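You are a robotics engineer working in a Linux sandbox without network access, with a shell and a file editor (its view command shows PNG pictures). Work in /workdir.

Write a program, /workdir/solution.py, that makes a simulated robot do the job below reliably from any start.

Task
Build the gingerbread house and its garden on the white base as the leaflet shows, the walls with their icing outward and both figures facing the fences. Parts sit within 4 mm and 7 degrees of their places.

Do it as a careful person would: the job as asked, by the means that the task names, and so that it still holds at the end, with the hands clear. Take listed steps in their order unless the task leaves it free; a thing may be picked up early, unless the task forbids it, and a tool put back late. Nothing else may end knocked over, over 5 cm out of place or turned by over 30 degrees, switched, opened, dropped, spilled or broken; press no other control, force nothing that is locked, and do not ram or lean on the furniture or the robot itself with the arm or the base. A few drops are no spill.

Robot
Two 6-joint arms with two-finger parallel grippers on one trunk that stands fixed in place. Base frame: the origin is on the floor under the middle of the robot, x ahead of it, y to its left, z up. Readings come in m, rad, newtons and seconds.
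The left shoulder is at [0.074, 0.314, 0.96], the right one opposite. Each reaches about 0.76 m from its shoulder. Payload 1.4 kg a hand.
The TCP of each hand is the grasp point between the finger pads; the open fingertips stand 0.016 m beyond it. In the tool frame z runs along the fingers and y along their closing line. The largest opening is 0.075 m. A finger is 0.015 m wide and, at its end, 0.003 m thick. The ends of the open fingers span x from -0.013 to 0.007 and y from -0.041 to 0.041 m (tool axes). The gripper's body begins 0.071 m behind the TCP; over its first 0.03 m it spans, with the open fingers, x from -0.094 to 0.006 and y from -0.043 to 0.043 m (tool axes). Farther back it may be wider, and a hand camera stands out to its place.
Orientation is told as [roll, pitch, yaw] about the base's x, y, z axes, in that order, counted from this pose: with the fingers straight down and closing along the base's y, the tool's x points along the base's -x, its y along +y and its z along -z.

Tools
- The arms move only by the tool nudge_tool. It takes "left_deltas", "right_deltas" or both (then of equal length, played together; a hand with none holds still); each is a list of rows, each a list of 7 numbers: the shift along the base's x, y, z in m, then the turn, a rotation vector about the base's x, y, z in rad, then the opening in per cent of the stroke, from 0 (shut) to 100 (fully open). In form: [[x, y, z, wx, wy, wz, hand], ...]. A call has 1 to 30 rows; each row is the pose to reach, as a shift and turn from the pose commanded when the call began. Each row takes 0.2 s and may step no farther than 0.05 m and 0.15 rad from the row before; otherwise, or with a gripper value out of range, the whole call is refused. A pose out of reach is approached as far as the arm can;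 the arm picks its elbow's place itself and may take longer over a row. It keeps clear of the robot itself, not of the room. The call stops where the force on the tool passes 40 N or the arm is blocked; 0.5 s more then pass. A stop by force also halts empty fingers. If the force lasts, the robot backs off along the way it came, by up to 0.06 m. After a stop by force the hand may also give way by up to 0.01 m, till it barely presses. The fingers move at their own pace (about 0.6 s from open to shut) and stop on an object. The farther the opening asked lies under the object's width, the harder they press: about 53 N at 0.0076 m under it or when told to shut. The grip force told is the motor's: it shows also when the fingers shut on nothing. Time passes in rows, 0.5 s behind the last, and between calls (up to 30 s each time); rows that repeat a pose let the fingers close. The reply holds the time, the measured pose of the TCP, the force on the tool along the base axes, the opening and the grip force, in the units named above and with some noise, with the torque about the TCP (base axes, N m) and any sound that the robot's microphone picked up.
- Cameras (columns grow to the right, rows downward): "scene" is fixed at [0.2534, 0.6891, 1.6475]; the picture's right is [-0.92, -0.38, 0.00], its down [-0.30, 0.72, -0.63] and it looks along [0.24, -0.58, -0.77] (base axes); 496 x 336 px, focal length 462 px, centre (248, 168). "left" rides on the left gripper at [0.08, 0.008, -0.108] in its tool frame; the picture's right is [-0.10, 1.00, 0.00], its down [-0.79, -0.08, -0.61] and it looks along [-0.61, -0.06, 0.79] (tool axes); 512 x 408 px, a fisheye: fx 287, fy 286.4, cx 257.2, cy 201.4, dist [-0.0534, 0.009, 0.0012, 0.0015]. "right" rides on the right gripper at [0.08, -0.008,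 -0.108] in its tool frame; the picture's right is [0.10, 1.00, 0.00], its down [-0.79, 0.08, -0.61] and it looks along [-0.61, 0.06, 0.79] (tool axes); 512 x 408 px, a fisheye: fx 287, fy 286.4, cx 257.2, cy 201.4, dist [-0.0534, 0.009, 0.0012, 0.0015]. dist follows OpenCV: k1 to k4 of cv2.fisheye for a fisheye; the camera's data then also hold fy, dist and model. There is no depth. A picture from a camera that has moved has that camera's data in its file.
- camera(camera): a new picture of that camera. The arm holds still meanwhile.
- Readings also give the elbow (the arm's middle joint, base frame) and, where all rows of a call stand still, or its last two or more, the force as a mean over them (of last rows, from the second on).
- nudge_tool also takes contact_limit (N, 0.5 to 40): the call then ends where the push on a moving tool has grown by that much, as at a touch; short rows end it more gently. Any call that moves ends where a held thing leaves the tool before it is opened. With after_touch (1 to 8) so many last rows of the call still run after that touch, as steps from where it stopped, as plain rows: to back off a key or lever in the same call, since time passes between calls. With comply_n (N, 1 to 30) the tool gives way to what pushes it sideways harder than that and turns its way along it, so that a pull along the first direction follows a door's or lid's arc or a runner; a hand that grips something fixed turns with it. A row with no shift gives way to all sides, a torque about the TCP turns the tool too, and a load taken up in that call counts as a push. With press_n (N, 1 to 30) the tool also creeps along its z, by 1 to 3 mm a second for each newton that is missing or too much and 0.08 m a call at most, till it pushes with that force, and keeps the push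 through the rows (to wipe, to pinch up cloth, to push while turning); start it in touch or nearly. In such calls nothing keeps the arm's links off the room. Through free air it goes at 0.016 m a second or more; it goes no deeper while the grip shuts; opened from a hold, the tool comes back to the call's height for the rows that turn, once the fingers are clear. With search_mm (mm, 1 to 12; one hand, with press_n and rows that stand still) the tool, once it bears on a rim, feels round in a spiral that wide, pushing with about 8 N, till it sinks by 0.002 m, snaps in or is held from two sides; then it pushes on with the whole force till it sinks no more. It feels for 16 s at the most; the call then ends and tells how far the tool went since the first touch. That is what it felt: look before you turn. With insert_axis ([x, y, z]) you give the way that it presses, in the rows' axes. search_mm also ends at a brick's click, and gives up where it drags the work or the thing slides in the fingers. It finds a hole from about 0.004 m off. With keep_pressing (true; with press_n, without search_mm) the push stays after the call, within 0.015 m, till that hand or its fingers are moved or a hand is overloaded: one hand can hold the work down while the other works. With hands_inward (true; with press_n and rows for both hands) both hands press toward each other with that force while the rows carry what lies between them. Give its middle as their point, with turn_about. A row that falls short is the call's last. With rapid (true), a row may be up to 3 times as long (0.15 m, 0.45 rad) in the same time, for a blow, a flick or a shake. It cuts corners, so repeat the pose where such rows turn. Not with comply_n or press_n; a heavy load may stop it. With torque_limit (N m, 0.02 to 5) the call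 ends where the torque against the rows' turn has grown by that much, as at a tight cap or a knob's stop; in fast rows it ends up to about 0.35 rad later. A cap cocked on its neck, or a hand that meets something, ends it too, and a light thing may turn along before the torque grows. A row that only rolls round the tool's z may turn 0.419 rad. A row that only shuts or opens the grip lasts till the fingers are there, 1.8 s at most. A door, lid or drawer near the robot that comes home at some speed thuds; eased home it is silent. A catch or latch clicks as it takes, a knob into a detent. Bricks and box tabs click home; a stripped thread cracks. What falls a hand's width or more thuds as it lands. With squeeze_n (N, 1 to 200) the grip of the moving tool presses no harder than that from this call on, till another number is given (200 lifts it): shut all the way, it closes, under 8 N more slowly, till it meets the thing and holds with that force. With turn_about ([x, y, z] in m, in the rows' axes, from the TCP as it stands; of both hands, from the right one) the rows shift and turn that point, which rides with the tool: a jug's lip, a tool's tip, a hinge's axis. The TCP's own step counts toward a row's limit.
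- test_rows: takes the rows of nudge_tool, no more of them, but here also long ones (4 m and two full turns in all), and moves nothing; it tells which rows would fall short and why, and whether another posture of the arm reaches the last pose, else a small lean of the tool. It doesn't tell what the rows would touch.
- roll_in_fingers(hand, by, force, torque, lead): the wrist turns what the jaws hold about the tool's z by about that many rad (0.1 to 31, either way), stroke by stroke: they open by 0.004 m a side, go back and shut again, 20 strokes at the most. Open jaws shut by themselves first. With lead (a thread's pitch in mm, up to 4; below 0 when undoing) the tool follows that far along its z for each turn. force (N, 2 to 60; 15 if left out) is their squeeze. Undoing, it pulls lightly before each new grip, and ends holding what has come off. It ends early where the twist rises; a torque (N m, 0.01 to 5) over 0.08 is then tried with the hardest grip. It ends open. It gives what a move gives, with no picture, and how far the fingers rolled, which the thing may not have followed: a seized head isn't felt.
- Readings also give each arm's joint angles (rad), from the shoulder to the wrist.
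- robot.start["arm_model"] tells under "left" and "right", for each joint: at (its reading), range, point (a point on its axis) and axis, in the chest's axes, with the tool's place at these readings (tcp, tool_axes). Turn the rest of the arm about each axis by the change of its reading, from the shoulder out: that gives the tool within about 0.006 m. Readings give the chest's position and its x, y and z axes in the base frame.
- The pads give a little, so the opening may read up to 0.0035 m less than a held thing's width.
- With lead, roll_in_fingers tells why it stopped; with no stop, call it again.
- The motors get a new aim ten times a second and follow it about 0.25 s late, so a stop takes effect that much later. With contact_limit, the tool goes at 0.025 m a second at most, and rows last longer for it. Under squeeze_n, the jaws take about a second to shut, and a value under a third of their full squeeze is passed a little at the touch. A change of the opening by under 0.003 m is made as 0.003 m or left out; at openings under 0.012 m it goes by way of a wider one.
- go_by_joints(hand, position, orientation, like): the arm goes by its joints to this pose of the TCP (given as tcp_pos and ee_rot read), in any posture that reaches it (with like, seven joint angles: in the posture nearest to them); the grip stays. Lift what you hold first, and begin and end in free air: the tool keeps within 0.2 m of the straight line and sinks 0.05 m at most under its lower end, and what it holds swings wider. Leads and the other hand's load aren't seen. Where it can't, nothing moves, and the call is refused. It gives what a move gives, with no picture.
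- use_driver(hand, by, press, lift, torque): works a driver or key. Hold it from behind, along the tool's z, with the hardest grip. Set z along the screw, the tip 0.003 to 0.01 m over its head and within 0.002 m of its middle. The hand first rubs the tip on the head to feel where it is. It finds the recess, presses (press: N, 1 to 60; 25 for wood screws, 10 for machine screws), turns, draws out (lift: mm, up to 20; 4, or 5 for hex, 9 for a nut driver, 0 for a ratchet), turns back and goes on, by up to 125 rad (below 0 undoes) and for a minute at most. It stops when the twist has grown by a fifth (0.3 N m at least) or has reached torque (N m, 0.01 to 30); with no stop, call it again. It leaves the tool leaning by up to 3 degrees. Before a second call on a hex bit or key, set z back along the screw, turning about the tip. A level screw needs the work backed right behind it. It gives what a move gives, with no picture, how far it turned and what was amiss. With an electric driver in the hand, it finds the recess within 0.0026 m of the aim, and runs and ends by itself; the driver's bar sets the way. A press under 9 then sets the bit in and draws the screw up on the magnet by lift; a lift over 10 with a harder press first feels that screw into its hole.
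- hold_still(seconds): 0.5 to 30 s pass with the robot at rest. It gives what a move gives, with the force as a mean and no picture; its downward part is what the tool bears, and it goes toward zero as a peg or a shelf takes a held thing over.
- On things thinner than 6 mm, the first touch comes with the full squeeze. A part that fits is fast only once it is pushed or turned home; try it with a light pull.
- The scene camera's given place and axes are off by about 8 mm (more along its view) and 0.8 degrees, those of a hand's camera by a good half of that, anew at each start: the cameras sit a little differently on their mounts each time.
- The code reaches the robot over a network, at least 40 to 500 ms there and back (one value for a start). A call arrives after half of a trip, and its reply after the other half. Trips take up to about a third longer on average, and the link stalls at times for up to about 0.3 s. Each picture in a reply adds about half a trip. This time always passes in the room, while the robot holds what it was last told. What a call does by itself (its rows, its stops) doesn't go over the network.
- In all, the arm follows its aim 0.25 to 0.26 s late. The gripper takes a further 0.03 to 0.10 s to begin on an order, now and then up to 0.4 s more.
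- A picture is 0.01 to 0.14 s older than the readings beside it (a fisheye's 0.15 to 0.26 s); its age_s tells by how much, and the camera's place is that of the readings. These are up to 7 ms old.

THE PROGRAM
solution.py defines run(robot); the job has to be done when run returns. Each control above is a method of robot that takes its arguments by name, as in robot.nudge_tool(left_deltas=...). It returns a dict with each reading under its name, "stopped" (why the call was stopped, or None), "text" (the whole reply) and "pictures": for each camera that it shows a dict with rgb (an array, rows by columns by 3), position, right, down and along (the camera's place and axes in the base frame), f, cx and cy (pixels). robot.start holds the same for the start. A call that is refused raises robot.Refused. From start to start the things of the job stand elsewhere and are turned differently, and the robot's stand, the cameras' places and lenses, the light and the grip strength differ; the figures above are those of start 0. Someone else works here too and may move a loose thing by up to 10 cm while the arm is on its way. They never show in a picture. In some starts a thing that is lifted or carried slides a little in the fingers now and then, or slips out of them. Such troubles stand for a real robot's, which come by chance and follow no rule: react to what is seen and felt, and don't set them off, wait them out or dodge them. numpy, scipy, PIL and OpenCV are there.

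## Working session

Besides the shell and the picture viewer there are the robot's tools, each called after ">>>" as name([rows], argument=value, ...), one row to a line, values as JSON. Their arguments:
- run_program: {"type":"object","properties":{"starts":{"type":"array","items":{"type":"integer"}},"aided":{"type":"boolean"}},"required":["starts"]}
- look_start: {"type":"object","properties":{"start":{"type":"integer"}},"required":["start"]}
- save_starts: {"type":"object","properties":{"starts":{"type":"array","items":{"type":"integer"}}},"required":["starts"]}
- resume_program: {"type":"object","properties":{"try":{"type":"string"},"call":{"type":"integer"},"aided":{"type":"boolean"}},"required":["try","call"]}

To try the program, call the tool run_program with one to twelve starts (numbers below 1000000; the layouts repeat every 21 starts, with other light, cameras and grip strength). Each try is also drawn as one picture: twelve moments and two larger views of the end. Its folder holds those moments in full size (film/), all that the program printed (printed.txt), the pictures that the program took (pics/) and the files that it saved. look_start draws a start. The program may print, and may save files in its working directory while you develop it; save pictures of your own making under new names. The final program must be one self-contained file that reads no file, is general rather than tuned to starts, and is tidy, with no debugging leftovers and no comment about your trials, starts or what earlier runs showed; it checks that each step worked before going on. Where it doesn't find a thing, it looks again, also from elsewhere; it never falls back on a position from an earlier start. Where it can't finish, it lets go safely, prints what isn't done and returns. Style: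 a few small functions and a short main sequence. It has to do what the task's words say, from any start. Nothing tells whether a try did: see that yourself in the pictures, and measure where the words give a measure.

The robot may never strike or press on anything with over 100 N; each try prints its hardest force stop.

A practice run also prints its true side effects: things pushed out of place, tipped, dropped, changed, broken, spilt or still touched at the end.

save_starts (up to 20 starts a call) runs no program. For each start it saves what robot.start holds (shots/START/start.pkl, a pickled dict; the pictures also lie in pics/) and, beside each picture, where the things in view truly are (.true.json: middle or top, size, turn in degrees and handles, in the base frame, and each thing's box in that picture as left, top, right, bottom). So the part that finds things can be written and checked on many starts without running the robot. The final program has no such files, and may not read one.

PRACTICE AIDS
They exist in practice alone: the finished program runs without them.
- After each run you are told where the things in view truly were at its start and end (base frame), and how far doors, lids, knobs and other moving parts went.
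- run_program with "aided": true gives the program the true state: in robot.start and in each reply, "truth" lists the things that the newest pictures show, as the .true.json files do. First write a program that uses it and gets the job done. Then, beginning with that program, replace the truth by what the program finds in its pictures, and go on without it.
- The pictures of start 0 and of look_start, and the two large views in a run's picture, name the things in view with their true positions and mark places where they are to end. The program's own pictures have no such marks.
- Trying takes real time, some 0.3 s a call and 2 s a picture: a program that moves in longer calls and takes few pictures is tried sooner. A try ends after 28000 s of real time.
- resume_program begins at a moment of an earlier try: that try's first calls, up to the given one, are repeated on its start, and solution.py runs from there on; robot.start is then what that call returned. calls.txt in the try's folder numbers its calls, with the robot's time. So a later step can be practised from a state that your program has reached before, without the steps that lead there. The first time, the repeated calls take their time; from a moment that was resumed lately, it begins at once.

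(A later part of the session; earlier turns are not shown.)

```bash
cd /workdir; cat src/p7_plan.py src/p9_main.py
```

```text
# ---------------------------------------------------------------- choosing arm, grip and stops

LEANS = np.array([0] + [a * s for a in range(3, 34, 3) for s in (1, -1)]) * DEG
Grips = collections.namedtuple('Grips', 'tools widths costs')
Stance = collections.namedtuple('Stance', 'cost seat lean slant cage opening')
Leg = collections.namedtuple('Leg', 'cost part arm grip width source target')


def tool_on(point, yaw, tilt):
    """The tool's pose with the pads' middle at a point, closing at a yaw from the x axis and tilted about that line."""
    return spot(*point, yaw) @ spin(X, tilt * DEG) @ FINGERS_DOWN @ spin(Z, np.pi / 2) @ pose(-Z * PAD)


def grips(kind, points, widths, most=80, step=10):
    """Ways to hold a part, from points with their costs, yaws with the part's width there, and the greatest tilt."""
    found, outline = [], outline_points(SHAPES[kind])
    for (point, cost), (yaw, width), tilt in itertools.product(points, widths.items(), range(-most, most + 1, step)):
        tool = tool_on(point, yaw, tilt)
        x, _, z = apply(inv(tool), outline).T
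        if ((z > -55 * MM) | (x > 15 * MM) & (z > -85 * MM)).all():
            found.append((tool, width * MM, cost + 0.6 * (tilt / 60) ** 2 + 0.1 * tool[2, 0]))
    return Grips(*map(np.array, zip(*found)))


BY_FACES = {0: THICK, 180: THICK}
GRIPS = {
    'gable': grips('gable', [((0, 0, 80), 0), ((0, 0, 94), 0.3), ((0, 30, 70), 0.3), ((0, -30, 70), 0.3)], BY_FACES),
    'wall': grips('wall', [((0, y, 52), abs(y) / 60) for y in (0, 16, -16, 32, -32)], BY_FACES),
    'figure': grips('figure', [((0, 0, 45), 0)], BY_FACES, 80, 5),
    'fence': grips('fence', [((0, 0, 28), 0)], BY_FACES, 80, 5),
    'forked tree': grips('forked tree', [((0, 12, 54), 0), ((0, -12, 54), 0), ((0, 0, 36), 0.3)], BY_FACES),
    'pointed tree': grips('pointed tree', [((0, y * s, z), cost) for y, z, cost in ((18, 53, 0), (21, 26, 0.5)) for s in (1, -1)], BY_FACES),
    'stick': grips('stick', [((0, 0, 52), 0)], dict.fromkeys(range(0, 360, 20), 12), 60),
    'roof': grips('roof', [((0, 0, 18.5), 0)], dict.fromkeys(range(0, 360, 15), 20), 48, 4),
    'chimney': grips('chimney', [((0, 0, 25), 0)], {0: 26, 90: 30, 180: 26, 270: 30}, 176, 4),
}


def sunk(seat, lean):
    """How high above its seat a leaning plate comes to rest in the slot."""
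    reach = (seat.width - THICK * MM * np.cos(lean)) / np.tan(max(abs(lean), 1e-3)) - THICK * MM / 2 * np.sin(abs(lean)) + 1 * MM
    return max(0, seat.depth - reach) if lean else 0


def cages(arm, part, seat, tools, lean):
    """For each grip, the least leaning pose within reach whose open fingers stand on both sides of the upright plate, and that opening."""
    found, openings, points = np.zeros_like(tools), np.full(len(tools), np.inf), skin(part.faces)
    for more in np.radians([20, 16, 12, 8, 4, 0]):
        pivots = pose(at(tools, Z * PAD))
        leaning = pivots @ spin(Y, lean + np.sign(lean) * more) @ inv(pivots) @ tools
        x, y, z = np.moveaxis(apply(inv(leaning), points), -1, 0)
        between = (z < 18 * MM) & (x < 10 * MM) & (x > 1.2 * z - 28 * MM)
        low, high = np.where(between, y, 1).min(1), np.where(between, y, -1).max(1)
        leaning = leaning @ pose(np.outer((low + high) / 2, Y))
        good = (arm.joints(seat.pose @ leaning)[1] > (1 * MM if more < 20 * DEG else -4 * MM)) & (high - low < STROKE - 20 * MM)
        found[good], openings[good] = leaning[good], (high - low)[good] + 18 * MM
    return found, openings


def slants(part, seat, taking):
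    """The poses, on its seat, that a part may take in the fingers: leaning in its slot, or turned by the closing jaws; each with a toll."""
    if part.name in OUTLINES and 0 < seat.depth <= GROOVE * MM:
        return [(lean, seat.above(sunk(seat, lean)) @ spin(Y, lean), (lean / (9 * DEG)) ** 2 + 0.3 * (bool(lean) + taking * (sunk(seat, lean) / MM) ** 2))
                for lean in LEANS]
    middle = pose(part.points.mean(0))
    turns = (0, 10, -10, 20, -20, 30, -30) if part.name == 'chimney' and taking else (0,)
    return [(0, middle @ spin(seat.up, turn * DEG) @ inv(middle), (turn / 12) ** 2) for turn in turns]


def stances(arm, room, part, seat, taking=False, holds=None):
    """For each of the grips (by default, for the present one) how the part is best held at this seat."""
    holds = holds or Grips(inv(arm.hold)[None], np.array([arm.opening]), np.zeros(1))
    best = [Stance(np.inf, seat, *[None] * 4)] * len(holds.tools)
    for lean, slant, toll in slants(part, seat, taking):
        turned, costs = pose(-seat.up * sunk(seat, lean)) @ slant, np.array([stance.cost for stance in best])
        q, leeway = arm.joints(seat.pose @ np.array([slant] + [place @ turned for place in seat.way])[:, None] @ holds.tools)
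        k = np.nonzero((leeway.min(0) > -4 * MM) & (costs > toll + 0.2))[0]
        if not len(k):
            continue
        cage, opening = cages(arm, part, seat, holds.tools[k], lean) if lean else (slant @ holds.tools[k], holds.widths[k] + 20 * MM + 0.035 * gap(slant, pose())[1])
        k, cage, opening = (values[opening < STROKE] for values in (k, cage, opening))
        if not len(k):
            continue
        free, spare = arm.joints(seat.pose @ np.array([cage, cage @ BACK]))
        clear = np.minimum(room.clearance(arm_points(arm, q[:, k], holds.widths[k])).min(0), room.clearance(arm_points(arm, free, opening)).min(0))
        spare = np.minimum(spare.min(0), leeway.min(0)[k])
        cost = toll + np.interp(clear / MM, (1.9, 2, 4, 6, 10), (1e3, 4, 1.5, 0.5, 0)) + np.interp(spare / MM, (-4, -3.9, 0, 4, 12), (1e3, 9, 1.3, 0.4, 0))
        for i in np.nonzero(cost < np.minimum(costs[k], 100))[0]:
            best[k[i]] = Stance(cost[i], seat, lean, slant, cage[i], opening[i])
    return best


def free_slots(scene, room, part):
    """Seats in the empty slots of the base and the racks that the part fits into."""
    foot, points = np.ptp(part.points[part.points[:, 2] < 1 * MM], axis=0) / MM, skin(part.faces)
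    seats = [Seat(support, spot(x, y, z, yaw + 90 * (dx > dy)), depth, min(dx, dy))
             for support, slots, z, depth in ((scene.base, BASE_SLOTS, BASE_TOP - GROOVE, GROOVE), (scene.board, RACK_SLOTS, 0, RACK_TOP))
             for x, y, dx, dy in slots for yaw in (0, 180) if 0 < min(dx, dy) - foot[0] < 4 and max(dx, dy) > foot[1] + 1]
    return [seat for seat in seats if room.clearance(apply(seat.pose, points[points[:, 2] > seat.depth + 10 * MM])) > 5 * MM]


def free_places(scene, room, part):
    """Seats on roomy level places of the board and the base: for each way to rest, one before the robot and one to each side."""
    seats, points = [], skin(part.faces)
    grid = np.array(list(itertools.product(range(-140, 101, 8), range(-296, 297, 8), [0]))) * MM
    rests = RESTS['chimney'][:3] if part.name == 'chimney' else [pose()]
    for (support, z), rest, yaw in itertools.product(((scene.board, 0), (scene.base, BASE_TOP)), rests, range(0, 360, 30)):
        places = lying(part, grid + Z * z * MM, rest, yaw)
        spread, top = apply(support.pose @ places, points), support.pose[2, 3] + z * MM
        borne = (abs(room.height(spread) - top) < 0.7 * MM).mean(-1) > (0.75 if part.name == 'roof' else 0.99)
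        places = places[borne & (room.height(spread, 10 * MM).max(-1) < top + 1 * MM)]
        distances = np.linalg.norm((support.pose @ places)[:, None, :2, 3] - [(0.45, 0), (0.48, 0.3), (0.48, -0.3)], axis=-1)
        seats += [Seat(support, places[k]) for k, best in set(zip(distances.argmin(0), distances.min(0))) if best < 0.17] if len(places) else []
    return seats


def plan(scene, part, goals):
    """The first leg of the cheapest way to bring a part to one of the goals, setting it down on the way to change the grip if that pays."""
    room, holds = scene.room(part), GRIPS[part.name]
    options = functools.cache(lambda arm, seat, taking: stances(arm, room, part, seat, taking, holds))

    def leg(source, target):
        if not source:
            arm = next(arm for arm in scene.arms if arm.part is part)
            stance = stances(arm, room, part, target)[0]
            return Leg(stance.cost + 3 + 4 * part.mishaps * (target in goals), part, arm, inv(arm.hold), arm.opening, None, stance)
        legs = []
        for arm in scene.arms:
            pairs = list(zip(options(arm, source, True), options(arm, target, False)))
            costs = holds.costs + [a.cost + b.cost + 3 for a, b in pairs] + scene.luck.uniform(0, min(part.mishaps, 2), len(pairs))
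            k = costs.argmin()
            legs.append(Leg(costs[k], part, arm, holds.tools[k], holds.widths[k], *pairs[k]))
        return cheapest(legs)

    best = cheapest(leg(part.seat, goal) for goal in goals)
    for stops, toll in ((free_slots, 0), (free_places, 8 * (part.name in OUTLINES))):
        for stop in stops(scene, room, part) if best.cost > 7 + toll else ():
            first = leg(part.seat, stop)
            if first.cost + toll + 3 < best.cost:
                best = cheapest([best, first._replace(cost=first.cost + toll + cheapest(leg(stop, goal) for goal in goals).cost)])
    return best


def cheapest(legs):
    return min(legs, key=lambda leg: leg.cost)


# ---------------------------------------------------------------- the job

def leaflet(base):
    """The leaflet's steps in their order: the kind of part, and the seats that would do for it."""
    def slot(x, y, yaws=(0, 180), depth=GROOVE, **more):
        return [Seat(base, spot(x, y, BASE_TOP - GROOVE, yaw), depth, 8, **more) for yaw in yaws]

    def on_top(place):
        return [Seat(base, place @ spot(0, 0, 0, yaw)) for yaw in (0, 180)]

    under_hooks = [[spot(12, 0, 80, turn), spot(12, 0, 22, turn), spot(0, 0, 24)] for turn in (28, -28)]
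    return [('gable', slot(84.5, 0, [180])), ('gable', slot(-14.5, 0, [0])),
            *[('wall', [seat for way in under_hooks for seat in slot(35, 44.5 * side, [-90 * side], way=way)]) for side in (-1, 1)],
            *[('roof', on_top(spot(35, 30.5 * side, 92.5) @ spin(X, -side * 40 * DEG))) for side in (1, -1)],
            ('chimney', on_top(spot(35, 0, 116))),
            ('forked tree', slot(40, -114)), ('pointed tree', slot(40, -114, (90, -90), 80, way=[spot(0, 0, 100)], catches=(44, GROOVE))),
            ('figure', slot(-45, -114, [0])), ('figure', slot(0, 112, [0])),
            ('stick', slot(-85, 120, range(0, 360, 90))), ('fence', slot(-90, 52)), ('fence', slot(-90, -52))]


def survey(scene):
    for arm in scene.arms:
        arm.follow([inverse(pose((0.24, 0.5 * arm.side, 0.99)) @ FINGERS_DOWN, arm.side)[0]])
    scene.find_kit()
    for arm in scene.arms:
        scene.park(scene.other(arm))
        scene.calibrate(arm)
    checkpoint(scene, 'calibrated')
    for part in scene.parts:
        if not part.seat:
            find(scene, part)


def recover(scene, leg):
    """After a part was missed or lost: clears the hand and looks for the part."""
    arm, part = leg.arm, leg.part
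    if arm.part:
        part.pose = arm.tool @ arm.hold
        arm.let_go(leg.width + 20 * MM)
    arm.glide([arm.tool @ BACK], 0.2)
    find(scene, part, [stance.seat for stance in (leg.source, leg.target) if stance])


def bring(scene, parts, goals):
    """Brings the handiest of the parts to one of the goals, in as many legs as it takes."""
    for _ in range(10):
        leg = cheapest(plan(scene, part, goals) for part in parts)
        if leg.cost == np.inf:
            if not leg.part.seat or leg.part.seat.depth or leg.part.middle[0] < 0.55:
                raise Trouble(f'no arm can bring the {leg.part.name} to its place')
            drag(scene, leg.part)
            continue
        say(leg.part.name, desc(leg))
        parts = [leg.part]
        try:
            if leg.source:
                pick(scene, leg)
            put(scene, leg.arm, leg.target)
        except Trouble as trouble:
            say('MISHAP', trouble)
            leg.part.mishaps += 1
            if isinstance(trouble, Lost) or not leg.arm.part:
                recover(scene, leg)
        checkpoint(scene, 'put')
        if leg.part.seat in goals:
            return leg.part
    raise Trouble(f'the {parts[0].name} could not be brought to its place')


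def draw_near(scene):
    """Pulls a base that stands far off nearer, after clearing the gap before it."""
    if scene.base.pose[0, 3] > 0.54:
        for part in scene.parts:
            x, y, _ = at(inv(scene.base.pose), part.middle) / MM
            if not part.seat.depth and x < -110 and abs(y) < 175:
                places = free_places(scene, scene.room(part), part)
                bring(scene, [part], [seat for seat in places if seat.up[2] > 0.9 and abs(seat.place[1, 3]) > 200 * MM])
        pull_base(scene, 50 * MM)
```

```bash
cd /workdir; cat src/p8_skills.py; cat dev/mk.sh dev/m6.py dev/m7.py dev/m8.py; ls dev
```

```text
# ---------------------------------------------------------------- picking up and putting down

HOVER = 5 * MM
NUDGES = [(0, 0), (0, 0), (2, 0), (-2, 0), (0, 2), (0, -2)]


def sway(part, seat, scale=1, rise=0.7):
    """How a part may have moved where it rests."""
    if seat.depth:
        return loose([part], part.pose, np.array([1, 1.5, rise]) * scale, np.array([rise / 1.5, 3, 0.6]) * scale)
    return loose([part], pose(part.middle), np.array([2, 2, 1]) * scale, np.array([1, 1, 2]) * scale)


def check_hold(scene, arms):
    """Looks at the kit and at how the part sits in the first arm's hand; where that fits worse than before, it may have slid or swung."""
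    arm, part, views = arms[0], arms[0].part, scene.look(*arms)
    pads, expected = arm.tool @ pose(Z * PAD), part.pose
    down = unit(pads[:3, 1] * pads[2, 1] - Z) * MM
    # A held roof shows a little narrower along the grip's line.
    squashed = np.eye(4) - 0.006 * arm.squeeze * (part.name == 'roof') * np.pad(np.outer(arm.hold[1, :3], arm.hold[1, :3]), (0, 1))

    def fitted(start, scale, reaches):
        part.pose, freedom = start @ squashed, loose([part], pads, np.array([2, 0.7, 2]) * scale, np.array([0.6, 3, 0.6]) * scale)
        if part.name == 'roof':
            freedom = {part: np.c_[freedom[part], loose([part], start, 0, Z * 2 * scale)[part]]}
        return scene.refine(views, part, freedom, reaches), part.pose @ np.linalg.inv(squashed)

    share, place = fitted(expected, 1, (10, 4))
    tag = '%.2f' % share
    if share < max(0.45, arm.share - 0.12):
        other = leaders([fitted(expected, 4, (36, 14, 4))] + [fitted(pose(down * slide) @ expected, 1, (16, 8, 4)) for slide in (-7, 7, 14, 21)])[0]
        tag += ' %.2f' % other[0]
        if other[0] > share + 0.1:
            share, place = leaders([other, fitted(other[1], 1, (10, 4))])[0]
    part.pose = place if share > 0.3 else expected
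    arm.hold, arm.share = inv(arm.tool) @ part.pose, share
    note('hold %s %.1f N' % (tag, arm.squeeze), arm.grip0 @ arm.hold, arm.part)


def close_in(arm, cage):
    """Brings the open fingers along their length to a pose."""
    arm.glide([cage @ BACK, cage @ pose(-Z * 12 * MM)], 0.3)
    for _ in range(4):
        arm.approach(cage @ pose(-Z * 12 * MM), cage)
        note('cage', inv(cage) @ arm.tool)
        if gap(arm.tool @ pose(Z * PAD), cage @ pose(Z * PAD))[0] < 2 * MM:
            return


def pick(scene, leg):
    part, arm, stance, seat = leg.part, leg.arm, leg.source, leg.part.seat
    scene.ready(arm, seat.pose @ stance.cage, stance.opening)
    share = scene.refine(scene.look(arm), part, sway(part, seat))
    note('rest %.2f' % share, inv(seat.pose) @ part.pose, part)
    if share < 0.3 and not seat.depth:
        raise Lost(part)
    close_in(arm, part.pose @ stance.cage)
    if stance.lean:
        arm.glide([seat.pose @ stance.slant @ leg.grip], 0.15)
    if not arm.pinch(leg.width):
        arm.jaws(stance.opening)
        arm.glide([part.pose @ stance.cage, part.pose @ stance.cage @ BACK], 0.2)
        raise Lost(part)
    off = inv((seat.pose if stance.lean else part.pose) @ stance.slant @ leg.grip) @ arm.tool
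    arm.part, arm.hold, part.seat = part, inv(leg.grip @ pose(off[:3, 3] * (1, 0, 1), rotvec(off) * Y)), None
    arm.grip0, arm.share = leg.grip, 1
    arm.glide([seat.pose @ place @ inv(seat.pose) @ arm.tool for place in seat.way[::-1]], 0.25 if len(seat.way) == 1 else 0.12)
    note('lifted %.1f mm %.1f N' % (arm.opening / MM, arm.squeeze))


class Fitting:
    """Putting the part in an arm's hand on a seat, with the other arm watching."""

    def __init__(self, scene, arm, stance):
        self.scene, self.arm, self.part, self.stance, self.seat = scene, arm, arm.part, stance, stance.seat
        scene.travel(arm, arm.nearest(self.tool(self.seat.way[0])))
        self.arms = scene.watch(arm, self.part, [self.tool(place) for place in self.seat.way + [pose(), self.seat.above(min(self.seat.depth, 0.04))]])
        check_hold(scene, self.arms)
        self.stance = stances(arm, scene.room(), self.part, self.seat)[0]
        say('  stance %.1f > %.1f lean %s' % (stance.cost, self.stance.cost, self.stance.lean and round(self.stance.lean / DEG)))
        if self.stance.cost > stance.cost + 6:
            raise Trouble(f'the {self.part.name} has shifted in the fingers')
        self.rest, self.misses = sunk(self.seat, self.stance.lean), 0

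    def tool(self, place):
        return self.seat.pose @ place @ spin(Y, self.stance.lean) @ inv(self.arm.hold)

    def place(self):
        return inv(self.seat.pose) @ self.arm.tool @ self.arm.hold @ spin(Y, -self.stance.lean)

    def offsets(self, aim=pose()):
        ends = self.part.foot if self.seat.depth else self.part.points
        return apply(self.place(), ends) - apply(aim, ends)

    def lower(self, height, *strokes):
        """Brings the part straight to a height over its seat, and there makes strokes of so many mm along the seat's x and y."""
        start = pose(Z * (height - (self.offsets() @ self.seat.up).mean())) @ self.arm.tool
        self.arm.glide([start] + [pose(self.seat.pose[:3, :2] @ stroke * MM) @ start for stroke in strokes], 0.08)

    def in_line(self, aim, slack):
        if self.seat.depth:
            return (abs(self.offsets(aim)).max(0)[:2] < np.array([1.3, 1.7]) * MM * slack).all()
        return np.linalg.norm(self.offsets(aim), axis=1).max() < 2.2 * MM * slack

    def hover(self, attempt):
        """Comes to just over the seat, after misses a little to one side; tells whether the part is seen to be in line."""
        way, aim = self.seat.way, spot(*NUDGES[self.misses % len(NUDGES)]) @ self.seat.above(self.seat.depth + HOVER)
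        if len(way) > 1:
            self.arm.glide([self.tool(place) for place in (way[-2::-1][:-1] if attempt else way[:1])], 0.2)
            self.arm.approach(self.tool(pose(Z * 15 * MM) @ way[1]), self.tool(way[1]))
            self.arm.glide([self.tool(place) for place in way[2:] + [aim]], 0.12)
        else:
            for higher in (HOVER * (not attempt), 0, 0):
                self.arm.approach(self.tool(way[0]), self.tool(self.seat.above(higher) @ aim))
                if not higher and self.in_line(aim, 1):
                    break
        check_hold(self.scene, self.arms)
        note('hover', self.place())
        return self.in_line(aim, 1 + attempt / 6)

    def sink(self, catch):
        """Lowers the part past a height where it may catch. Dragged over the slot under a light push, its foot drops in."""
        side = np.sign(self.stance.lean or -self.offsets()[:, 0].mean())
        toe_in = [(10 * side, 0)] * (abs(self.stance.lean) > 8 * DEG)
        for strokes in (toe_in, [(9 * side, 0), (-9 * side, 0)], [(0, 5), (0, -5)]):
            if strokes:
                self.lower(catch - 3 * MM, *strokes, (0, 0))
            self.lower(max(self.rest - 3 * MM, catch - 8 * MM))
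            check_hold(self.scene, self.arms)
            note('down', self.place())
            x, _, z = self.offsets().T
            if z.max() < catch - 4 * MM or z.max() < self.rest + 2 * MM and abs(x.mean()) < 1.8 * MM:
                return True
        self.misses += 1
        return False

    def release(self):
        """Lets go; the open fingers push a leaning plate upright, so that it slides home."""
        self.lower(self.rest - 0.5 * MM * (not self.seat.depth))
        note('home', self.place())
        self.arm.let_go(self.stance.opening)
        self.part.seat, self.part.pose = self.seat, self.seat.pose
        if self.stance.lean:
            self.arm.glide([self.seat.pose @ self.stance.cage], 0.12)
            self.arm.jaws(self.stance.opening - 12 * MM)
            self.arm.jaws(self.stance.opening)
        self.arm.glide([self.arm.tool @ BACK], 0.3)


def misfit(part, seat):
    """How far a part lies from a seat, as a share of what is allowed; it can't lie deeper than the seat."""
    shift = part.middle - at(seat.pose @ inv(part.pose), part.middle)
    return max(np.linalg.norm(np.maximum(shift, (-1, -1, 0))) / (4 * MM), gap(part.pose, seat.pose)[1] / (7 * DEG))


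def verify(scene, part, views):
    """Checks that a part sits on its seat, in doubt from two more sides; if it doesn't, its seat becomes the place where it is."""
    seat = part.seat
    for scale, reaches in ((1.5, (10, 4)), (4, (24, 10, 4))):
        part.pose = seat.pose
        share = scene.refine(views or scene.inspect(part.middle, part), part, sway(part, seat, scale, 2), reaches)
        note('placed %.2f off %.2f' % (share, misfit(part, seat)), inv(seat.pose) @ part.pose, part)
        if share > 0.35 and misfit(part, seat) < 0.75:
            return
        views = None
    if share < 0.35:
        raise Lost(part)
    place = seat.place if seat.depth else inv(seat.support.pose) @ part.pose
    part.seat = Seat(seat.support, place, seat.depth / MM, seat.width / MM, seat.way if seat.depth else ())


def put(scene, arm, stance):
    fitting = Fitting(scene, arm, stance)
    part, seat = fitting.part, fitting.seat
    if not any(fitting.hover(attempt) and all(map(fitting.sink, seat.catches)) for attempt in range(10)):
        arm.glide([fitting.tool(place) for place in seat.way[::-1]], 0.12)
        raise Trouble(f'the {part.name} does not go into its place')
    fitting.release()
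    verify(scene, part, scene.look(*fitting.arms))


def pull_base(scene, distance):
    """Draws the base nearer by the ledge between a fence's slot and its edge."""
    base, room, inward = scene.base, scene.room(scene.base), -scene.board.pose[:3, 0]
    holds = np.array([tool_on((-105.5, y, BASE_TOP), yaw, tilt) for y in (30, -30) for yaw in (0, 180) for tilt in range(-20, 21, 5)])
    options, opening = [], 28 * MM
    for arm in scene.arms:
        q, leeway = arm.joints(np.array([base.pose @ holds, base.pose @ holds @ BACK, pose(inward * distance) @ base.pose @ holds]))
        clear = room.clearance(arm_points(arm, q, 21 * MM)).min(0)
        options += [(min(a, 20 * MM) + min(b, 6 * MM) - 0.1 * (1 + hold[2, 2]), arm, hold) for a, b, hold in zip(leeway.min(0), clear, holds) if min(a, b) > 2 * MM]
    if not options:
        raise Trouble('the base is out of reach')
    _, arm, hold = leaders(options)[0]
    scene.ready(arm, base.pose @ hold, opening)
    for shift in (0, 0, 2.5, -2.5, 0):
        scene.look(arm)
        close_in(arm, base.pose @ spot(shift, 0, 13) @ hold)
        arm.glide([pose(-Z * 14 * MM) @ arm.tool], 0.08)
        note('ledge', inv(base.pose @ hold) @ arm.tool)
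        if (arm.tool - base.pose @ hold)[2, 3] < 3 * MM:
            break
    start = aim = arm.tool
    if arm.pinch(14 * MM):
        start = aim = arm.tool
        for _ in range(16):
            left = distance - (arm.tool - start)[:3, 3] @ inward
            note('pull %.1f %s' % (left / MM, arm.reply[arm.name + '_wrist_force']), inv(start) @ arm.tool)
            if left < 1.5 * MM or gap(aim, arm.tool)[0] > 60 * MM:
                break
            aim = pose(inward * min(0.8 * left, 15 * MM)) @ aim
            arm.send(arm.joints(blend(arm.tool_at(arm.aim - arm.droop), aim, np.linspace(0.2, 1, 5)))[0] + arm.droop)
    base.pose = pose((arm.tool - start)[:3, 3] * (1, 1, 0)) @ base.pose
    arm.send([arm.q + arm.droop])
    arm.let_go(21 * MM)
    arm.glide([arm.tool @ BACK], 0.2)
    scene.look(arm, reaches=(40, 14, 4), slid=6)
    scene.look(arm)
    note('base', inv(scene.board.pose) @ base.pose)


def drag(scene, part):
    """Draws a part that lies out of reach nearer, with the shut fingertips on its top."""
    arm, room, others = scene.arms[int(part.middle[1] < 0)], scene.room(), scene.room(part)
    points, inward = apply(part.pose, skin(part.faces)), unit((shoulder(arm.side) - part.middle) * (1, 1, 0))
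    ways = [at(spin(Z, turn * DEG), inward) * 50 * MM for turn in (0, 20, -20, 40, -40, 60, -60)]
    way = min(ways, key=lambda way: (others.height(points + way, 4 * MM) > BOARD_HEIGHT + 5 * MM).sum())
    spots = part.middle + 0.7 * (points - part.middle)
    spots[:, 2] = room.height(spots)
    spots = spots[room.height(spots, 6 * MM) < spots[:, 2] + 3 * MM]
    spots = scene.luck.choice(spots[np.argsort(-spots @ unit(way))[:max(3, len(spots) // 8)]], 4000)
    tilts = np.outer(scene.luck.uniform(0.3, 1.15, 4000), np.cross(Z, inward)) + scene.luck.normal(0, 0.15, (4000, 3))
    tools = pose(spots, tilts) @ spin(Z, scene.luck.uniform(-2.2, 2.2, 4000)) @ FINGERS_DOWN @ pose(-Z * 15 * MM)
    q, leeway = arm.joints(pose(np.array([0 * way, way, Z * 25 * MM]))[:, None] @ tools)
    k = np.nonzero(leeway.min(0) > 0)[0][:400]
    hands = arm_points(arm, q[0, k], 0) if len(k) else np.zeros((0, 1, 3))
    clear = room.clearance(hands + Z * (7 * MM - 0.12 * np.linalg.norm(hands - spots[k, None], axis=-1, keepdims=True)))
    if not (clear > 2 * MM).any():
        raise Trouble(f'the {part.name} is out of reach')
    tool = tools[k[np.argmax(np.minimum(clear, 4 * MM) * 20 + np.minimum(leeway.min(0)[k], 20 * MM) - 0.01 * tools[k, 2, 2])]]
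    say('drag', (inv(part.pose) @ tool @ pose(Z * 15 * MM))[:3, 3] / MM, way / MM, 'tilt %.0f' % np.degrees(np.arccos(-tool[2, 2])), arm.joints(tool))
    scene.ready(arm, pose(Z * 12 * MM) @ tool, 0)
    close_in(arm, pose(Z * 12 * MM) @ tool)
    for depth in range(5, 26, 4):
        aim = pose(-Z * depth * MM) @ tool
        arm.glide([aim], 0.08)
        note('press %s' % arm.reply[arm.name + '_wrist_force'], arm.tool @ inv(aim @ inv(pose((aim - arm.tool)[:3, 3] * 0))) * 0 + pose((arm.tool - aim)[:3, 3]))
        if (arm.tool - aim)[2, 3] > 4 * MM:
            break
    arm.glide([aim, pose(way) @ aim], 0.1)
    note('dragged %s' % arm.reply[arm.name + '_wrist_force'], pose((arm.tool - aim)[:3, 3]))
    arm.glide([pose(Z * 30 * MM) @ arm.tool], 0.2)
    part.pose = pose(way / 2) @ part.pose
    find(scene, part)
#!/bin/bash
# usage: dev/mk.sh main.py  -> solution.py = sources + harness + main
cd /workdir; (echo "import os; os.environ['OMP_NUM_THREADS']=os.environ['OPENBLAS_NUM_THREADS']='1'"; cat src/p*.py; echo; echo 'cv2.setNumThreads(1)'; cat dev/harness.py "$1") > solution.py; python3 -c "import ast;ast.parse(open('/workdir/solution.py').read())"
def run(robot):
    robot=begin(robot)
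    try:
        S=Scene(robot);survey(S);checkpoint(S,'found')
        for p in S.parts[11:]: note('FOUND '+p.name,inv(S.board.pose)@p.pose,p)
        draw_near(S);checkpoint(S,'near');done=[]
        for kind,goals in leaflet(S.base):
            try: done.append(bring(S,[p for p in S.parts if p.name==kind and p not in done],goals))
            except Trouble as e:
                say('TROUBLE',e)
                if any(a.part for a in S.arms): break
        for a in S.arms: S.park(a)
    except Exception: say(traceback.format_exc())
    finally: finish()
def run(robot):
    robot=begin(robot,39)
    try:
        S=restore('/workdir/runs/032_start11/ck_39.pkl');done=[]
        for p in S.parts: p.faces=SHAPES[p.name]
        for kind,goals in leaflet(S.base)[:7]:
            try: done.append(bring(S,[p for p in S.parts if p.name==kind and p not in done],goals))
            except Trouble as e:
                say('TROUBLE',e)
                if any(a.part for a in S.arms): break
    except Exception: say(traceback.format_exc())
    finally: finish()
def run(robot):
    robot=begin(robot)
    try:
        S=Scene(robot);survey(S);checkpoint(S,'found')
        for p in S.parts[11:]: note('FOUND '+p.name,inv(S.board.pose)@p.pose,p)
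        far=max(S.parts[11:],key=lambda p:p.middle[0])
        near=min(S.parts[11:13],key=lambda p:p.middle[0])
        if far.name=='roof':
            bring(S,[near],[s for s in free_places(S,S.room(near),near) if s.support is S.base])
        for _ in range(2):
            drag(S,far);note('AFTER',inv(S.board.pose)@far.pose,far);checkpoint(S,'dragged')
        for a in S.arms: S.park(a)
    except Exception: say(traceback.format_exc())
    finally: finish()
__pycache__
base.py
calls.py
ctl0.py
ctl1.py
dots.py
ed.py
edgeres.py
face.py
g1.py
g2.py
harness.py
holds.py
kin.py
legs.py
lib0.py
m1.py
m2.py
m3.py
m4.py
m5.py
m6.py
m7.py
m8.py
mk.sh
mont.py
off.py
pair.py
pl.py
refit.py
show.py
sum.py
tex.py
vis0.py
```

```bash
cd /workdir; cat dev/harness.py; echo ------; cat dev/pl.py; echo -----; cat tmp/t2.py; echo -----; cat tmp/t4.py; echo ----; cat dev/sum.py; echo ----; cat dev/legs.py; echo; cat dev/ed.py; cat dev/off.py
```

```text
# dev harness: appended to the sources; logs, checkpoints, overlays
import pickle,time,sys,os,traceback,json
np.set_printoptions(precision=1,suppress=True,linewidth=220)
class Spy:
    def __init__(s,robot,n=0): s.robot=robot;s.start=robot.start;s.Refused=robot.Refused;s.n=n;s.truth={};s.log=[]
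    def __getattr__(s,k):
        f=getattr(s.robot,k)
        def g(**kw):
            s.n+=1;r=f(**kw)
            if k=='camera': s.truth=r.get('truth')
            else: s.log.append((s.n,kw,{a:b for a,b in r.items() if a not in('pictures','truth')}))
            if r.get('stopped'): say('STOPPED',r['stopped'])
            return r
        return g
OUT=None;SPY=None;T0=time.time()
def say(*a):
    print('[%d]'%SPY.n,*a,file=OUT,flush=True)
def six(t): return '%s %s'%(t[:3,3]*1e3,rotvec(t)/DEG)
NAMES={'roof':'roof panel','forked tree':'forked','pointed tree':'pointed'}
def note(tag,t=None,part=None):
    e=''
    if part is not None:
        P=outline_points(part.faces);c=at(part.pose,(P.min(0)+P.max(0))/2);tr=truth(NAMES.get(part.name,part.name),c)
        if tr: e='| est-true %s yaw %.1f tilt %.0f/%s'%((c-tr['centre'])*1e3,(np.degrees(np.arctan2(part.pose[1,0],part.pose[0,0]))-tr['yaw']+45)%90-45,np.degrees(np.arccos(min(1,part.pose[2,2]))),tr['tilt'])
    say(' ',tag,six(t) if t is not None else '',e)
def truth(name,near):
    tr=SPY.truth;tr=tr.get('things',tr) if isinstance(tr,dict) else tr
    c=[t for t in tr or [] if name in t['name']]
    return min(c,key=lambda t:np.linalg.norm(np.array(t['centre'])-near)) if c else None
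def strip(scene):
    for a in scene.arms: a.robot=None;a.reply={k:v for k,v in a.reply.items() if k not in('pictures','truth')}
class Pk(pickle.Pickler):
    def persistent_id(s,o):
        if isinstance(o,type) and o.__name__ in('Arm','Scene','Seat','Body','View','Face') and globals().get(o.__name__) is o: return 'c'+o.__name__
        if isinstance(o,Spy): return 'spy'
        if isinstance(o,list):
            for k,v in dict(SHAPES,board=BOARD,base=BASE,table=TABLE).items():
                if o is v: return 'f'+k
class Un(pickle.Unpickler):
    def persistent_load(s,p): return SPY if p=='spy' else globals()[p[1:]] if p[0]=='c' else dict(SHAPES,board=BOARD,base=BASE,table=TABLE)[p[1:]]
def checkpoint(scene,tag):
    for a in scene.arms: a.reply={k:v for k,v in a.reply.items() if k not in('pictures','truth')}
    with open('ck_%d.pkl'%SPY.n,'wb') as f: Pk(f).dump(scene)
    say('CHECKPOINT',tag,'real %.0f cpu %.0f clock %.0f'%(time.time()-T0,time.process_time(),max(a.reply['clock'] for a in scene.arms)))
def restore(f):
    scene=Un(open(f,'rb')).load()
    for b in scene.parts+[scene.board,scene.base]: b.points=outline_points(b.faces);b.mishaps=getattr(b,'mishaps',0);b.foot=b.points[b.points[:,2]<1*MM]
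    for a in scene.arms:
        if not hasattr(a,'friction'): a.friction,a.droop=np.array([5, 15, 10, 9, 9.5, 8]) * 1e-3, np.array([0, -3.5, -6, 0, 0, 0]) * 1e-3
    return scene
SHOTS=[]
_fit=fit
def fit(views,bodies,masks,freedoms,reaches=(14,4)):
    r=_fit(views,bodies,masks,freedoms,reaches)
    for v in views:
        if not hasattr(v,'n'): v.n=SPY.n
        SHOTS.append((v.n,v.pose.copy(),[(b.name,b.pose.copy()) for b in bodies+masks],[m.pose.copy() for m in v.masks],{b.name:a for b,a in r[1].items() if b.name in('base','board')}))
    return r
def begin(robot,n=0):
    global OUT,SPY
    OUT=open('out.txt','w');SPY=Spy(robot,n);return SPY
def finish():
    pickle.dump((SHOTS,SPY.log),open('log.pkl','wb'));say('END real %.0f cpu %.0f'%(time.time()-T0,time.process_time()))
def desc(l):
    if l.source is None: l=l._replace(source=l.target)
    g=l.grip;return str((at(g,Z*PAD)*1e3).round())+' %s c%.1f tilt%3d cam%s lean %d/%d open %d/%d to %s'%(l.arm.name[0],l.cost,np.degrees(np.arccos(-g[2,2])),'dn' if g[2,0]<0 else 'up',round(l.source.lean/DEG),round(l.target.lean/DEG),l.source.opening/MM,l.target.opening/MM,(l.target.seat.place[:2,3]*1e3).round())
------
exec(open('/workdir/dev/base.py').read())
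def desc(l):
    g=l.grip;return '%s:%s%.1f t%d %s%s'%(l.part.name[:3],l.arm.name[0],l.cost,np.degrees(np.arccos(-g[2,2])),'L%d/%d'%(round(l.source.lean/DEG),round(l.target.lean/DEG)) if l.source.lean or l.target.lean else '','' if l.target.seat in goals else '>%s'%(l.target.seat.place[:2,3]*1e3).round())
class R: pass
def loose_of(s):
    T={}
    for f in glob.glob(f'/workdir/shots/{s}/pics/*.true.json'):
        d=json.load(open(f));d=d.get('things',d) if isinstance(d,dict) else d
        for t in d: T[t['name'],tuple(np.round(t['centre'],3))]=t
    return [t for t in T.values() if 'roof' in t['name']]+[t for t in T.values() if 'chim' in t['name']]
def setup(s,pull=None):
    r=R();r.start=pickle.load(open(f'/workdir/shots/{s}/start.pkl','rb'));S=Scene(r);K=pose((*ORG[s],.752));S.board.pose=K
    S.base.pose=pose(pull if pull is not None else -X*(0.046 if ORG[s][0]>.54 else 0))@K
    for p in S.parts[:11]: p.pose=p.seat.pose
    for p,t in zip(S.parts[11:],loose_of(s)):
        c=np.array(t['centre']);rest=pose() if t['tilt']<45 else RESTS['chimney'][1 if s==2 else 2]
        if s in(0,10) and p.name=='chimney': c[:2]=at(K,(-.13,-.25,0))[:2]
        p.pose=lying(p,np.r_[c[:2],.752 if t['tilt']<45 else .74],rest,{2:18+90,12:0,15:-63}[s] if t['tilt']>45 else t['yaw']+90);p.seat=Seat(S.board,inv(K)@p.pose)
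    return S
-----
exec(open('/workdir/dev/pl.py').read())
for s in map(int,sys.argv[1:]):
    S=setup(s);out=[];done=[];t0=time.time()
    for kind,goals in leaflet(S.base):
        C=[p for p in S.parts if p.name==kind and p not in done]
        for _ in range(3):
            l=cheapest(plan(S,p,goals) for p in C)
            if l.cost==np.inf: out.append('FAIL '+kind);l.part.seat=goals[0];l.part.pose=goals[0].pose;break
            if l.cost>(7.6 if kind[0]=='p' else 4.5): out.append(desc(l))
            C=[l.part];l.part.seat=l.target.seat;l.part.pose=l.part.seat.pose
            if l.part.seat in goals: break
        done.append(l.part)
    print(s,ORG[s],'%.0fs'%(time.time()-t0),' '.join(out),flush=True)
-----
exec(open('/workdir/dev/pl.py').read())
def cat(*G): return Grips(*[np.concatenate(x) for x in zip(*G)])
G0=GRIPS['chimney']
G1=cat(grips('chimney',[((0,y,z),0.5) for y in(-8,0,8) for z in (14,25,32)],{0:26,180:26},176,4),grips('chimney',[((x,0,z),0.5) for x in(-7,0,7) for z in (14,25,32)],{90:30,270:30},176,4))
for s,dx,dy in((15,0,0),(15,-.012,0),(12,0,0),(12,-.017,0),(12,-.017,-.05)):
    S=setup(s);p=S.parts[13];p.pose=pose((dx,dy,0))@p.pose;p.seat=Seat(S.board,inv(S.board.pose)@p.pose);goals=leaflet(S.base)[6][1]
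    for k,r in enumerate(S.parts[11:13]): r.seat=leaflet(S.base)[4+k][1][0];r.pose=r.seat.pose
    room=S.room(p)
    for G in(G0,G1):
        c=np.array([x.cost for x in stances(S.arms[1],room,p,p.seat,True,G)]);k=c.argmin();t=p.pose@G.tools[k]
        print(s,p.middle*1e3,len(c),(c<99).sum(),'%.1f'%c[k],at(G.tools[k],Z*PAD)*1e3,'tilt %.0f'%np.degrees(np.arccos(-t[2,2])))
----
# usage: sum.py run  ; short summary of each start of a run
import sys,glob,re
for d in sorted(glob.glob('/workdir/runs/%s*'%sys.argv[1].replace('_','_start'))):
    try: L=open(d+'/out.txt').read().split('\n')
    except Exception: print(d,'no out');continue
    st=int(d.split('start')[1]);ck=[l for l in L if 'CHECKPOINT' in l]
    print('==',d.split('/')[-1],'layout',st%21,'legs',sum('CHECKPOINT put' in l for l in L),'hovers',sum(' hover ' in l for l in L),ck[-1].split('CHECKPOINT')[1] if ck else '')
    cur=''
    for i,l in enumerate(L):
        m=re.match(r'\[\d+\] ([a-z ]+) \[',l)
        if m: cur=m[1]
        p=re.search(r'pinch .* > ([\d.]+) mm ([\d.]+) N ([\d.]+) s',l);o=re.search(r'placed ([\d.]+) off ([\d.]+)',l)
        if any(k in l for k in('MISHAP','TROUBLE','Error','NOT DONE')) or 'STOPPED' in l and 'left the tool' not in l or p and (float(p[2])<2.6 or float(p[2])>6.5 and float(p[1])<20 and cur not in('stick','chimney')) or o and (float(o[1])<=.35 or float(o[2])>=.75): print('   ',cur,l[:130])
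----
# usage: legs.py run kind [tags]  ; the log lines of the legs of one kind
import sys,glob,re
tags=sys.argv[3].split(',') if len(sys.argv)>3 else ['placed']
for d in sorted(glob.glob('/workdir/runs/%s*'%sys.argv[1].replace('_','_start'))):
    cur=None
    for l in open(d+'/out.txt'):
        m=re.match(r'\[\d+\] ([a-z][a-z ]+) \[',l)
        if m:
            cur=m[1];head=l
            if cur in sys.argv[2].split(',') and 'leg' in tags: print(d[-3:],l.strip())
        elif cur in sys.argv[2].split(',') and any(re.match(r'\[\d+\] +'+t,l) for t in tags): print(d[-3:],cur[:4],head.split('to')[-1].strip(),re.sub(r' +',' ',l.strip())[:150])

def sub(f,a,b):
    f='/workdir/src/'+[x for x in __import__('os').listdir('/workdir/src') if x.startswith(f)][0]
    s=open(f).read();assert s.count(a)==1,(f,a,s.count(a));open(f,'w').write(s.replace(a,b))
def cut(f,a,b,new):
    f='/workdir/src/'+[x for x in __import__('os').listdir('/workdir/src') if x.startswith(f)][0]
    s=open(f).read();i=s.index(a);j=s.index(b,i) if b else len(s);open(f,'w').write(s[:i]+new+s[j:])
# offline helpers: scene from a checkpoint, placed views from the log
exec(open('/workdir/dev/base.py').read())
FACES=dict(SHAPES,board=BOARD,base=BASE,table=TABLE)
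class Un(pickle.Unpickler):
    def persistent_load(s,p): return None if p=='spy' else globals()[p[1:]] if p[0]=='c' else FACES[p[1:]]
def folder(run): return glob.glob('/workdir/runs/'+run.replace('_','_start'))[0]
def scene_of(run,n=None):
    fs=sorted(glob.glob(folder(run)+'/ck_*.pkl'),key=lambda f:int(f.split('_')[-1][:-4]));f=fs[0] if n is None else [x for x in fs if int(x.split('_')[-1][:-4])<=n][-1]
    S=Un(open(f,'rb')).load()
    for b in S.parts+[S.board,S.base]: b.points=outline_points(b.faces);b.mishaps=0;b.foot=b.points[b.points[:,2]<1*MM]
    return S
def logged(run):
    run=folder(run);SH,LOG=pickle.load(open(run+'/log.pkl','rb'))
    calls=[int(l.split()[0]) for l in open(run+'/calls.txt') if l.strip().endswith('camera')]
    pics=sorted([f for f in glob.glob(run+'/pics/*.png') if not os.path.basename(f).startswith('000')],key=lambda f:int(os.path.basename(f).split('_')[0]))
    return SH,dict(zip(calls[::-1],pics[::-1])),LOG
HANDS=[PALM]+FINGERS+[PALM]+FINGERS+[CAMERA]+[CUBE]*8
def view_of(SH,files,n):
    v=load(files[n]);c=[x for x in SH if x[0] in(n,n+1)];c=[x for x in c if x[0]==n] or c
    d=[np.linalg.norm(x[1][:3,3]-v.pose[:3,3]) for x in c];x=[x for x,e in zip(c,d) if e<min(d)+0.01][-1]
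    v.pose=x[1];v.masks=[Body('h',f,p) for f,p in zip(HANDS,x[3])];v.bodies=[Body(k,FACES[k],p) for k,p in x[2] if k in FACES];return v
def note(tag,t=None,part=None): print('  ',tag,'' if t is None else '%s %s'%(t[:3,3]*1e3,rotvec(t)/DEG))
def scene_at(run,n):
    class R: pass
    r=R();r.start=pickle.load(open('/workdir/shots/0/start.pkl','rb'));S=Scene(r);SH,files,LOG=logged(run);x=[x for x in SH if x[0]<=n][-1]
    for b,(k,p) in zip([S.board,S.base]+S.parts,x[2]): b.pose=p
    return S,SH,files
```

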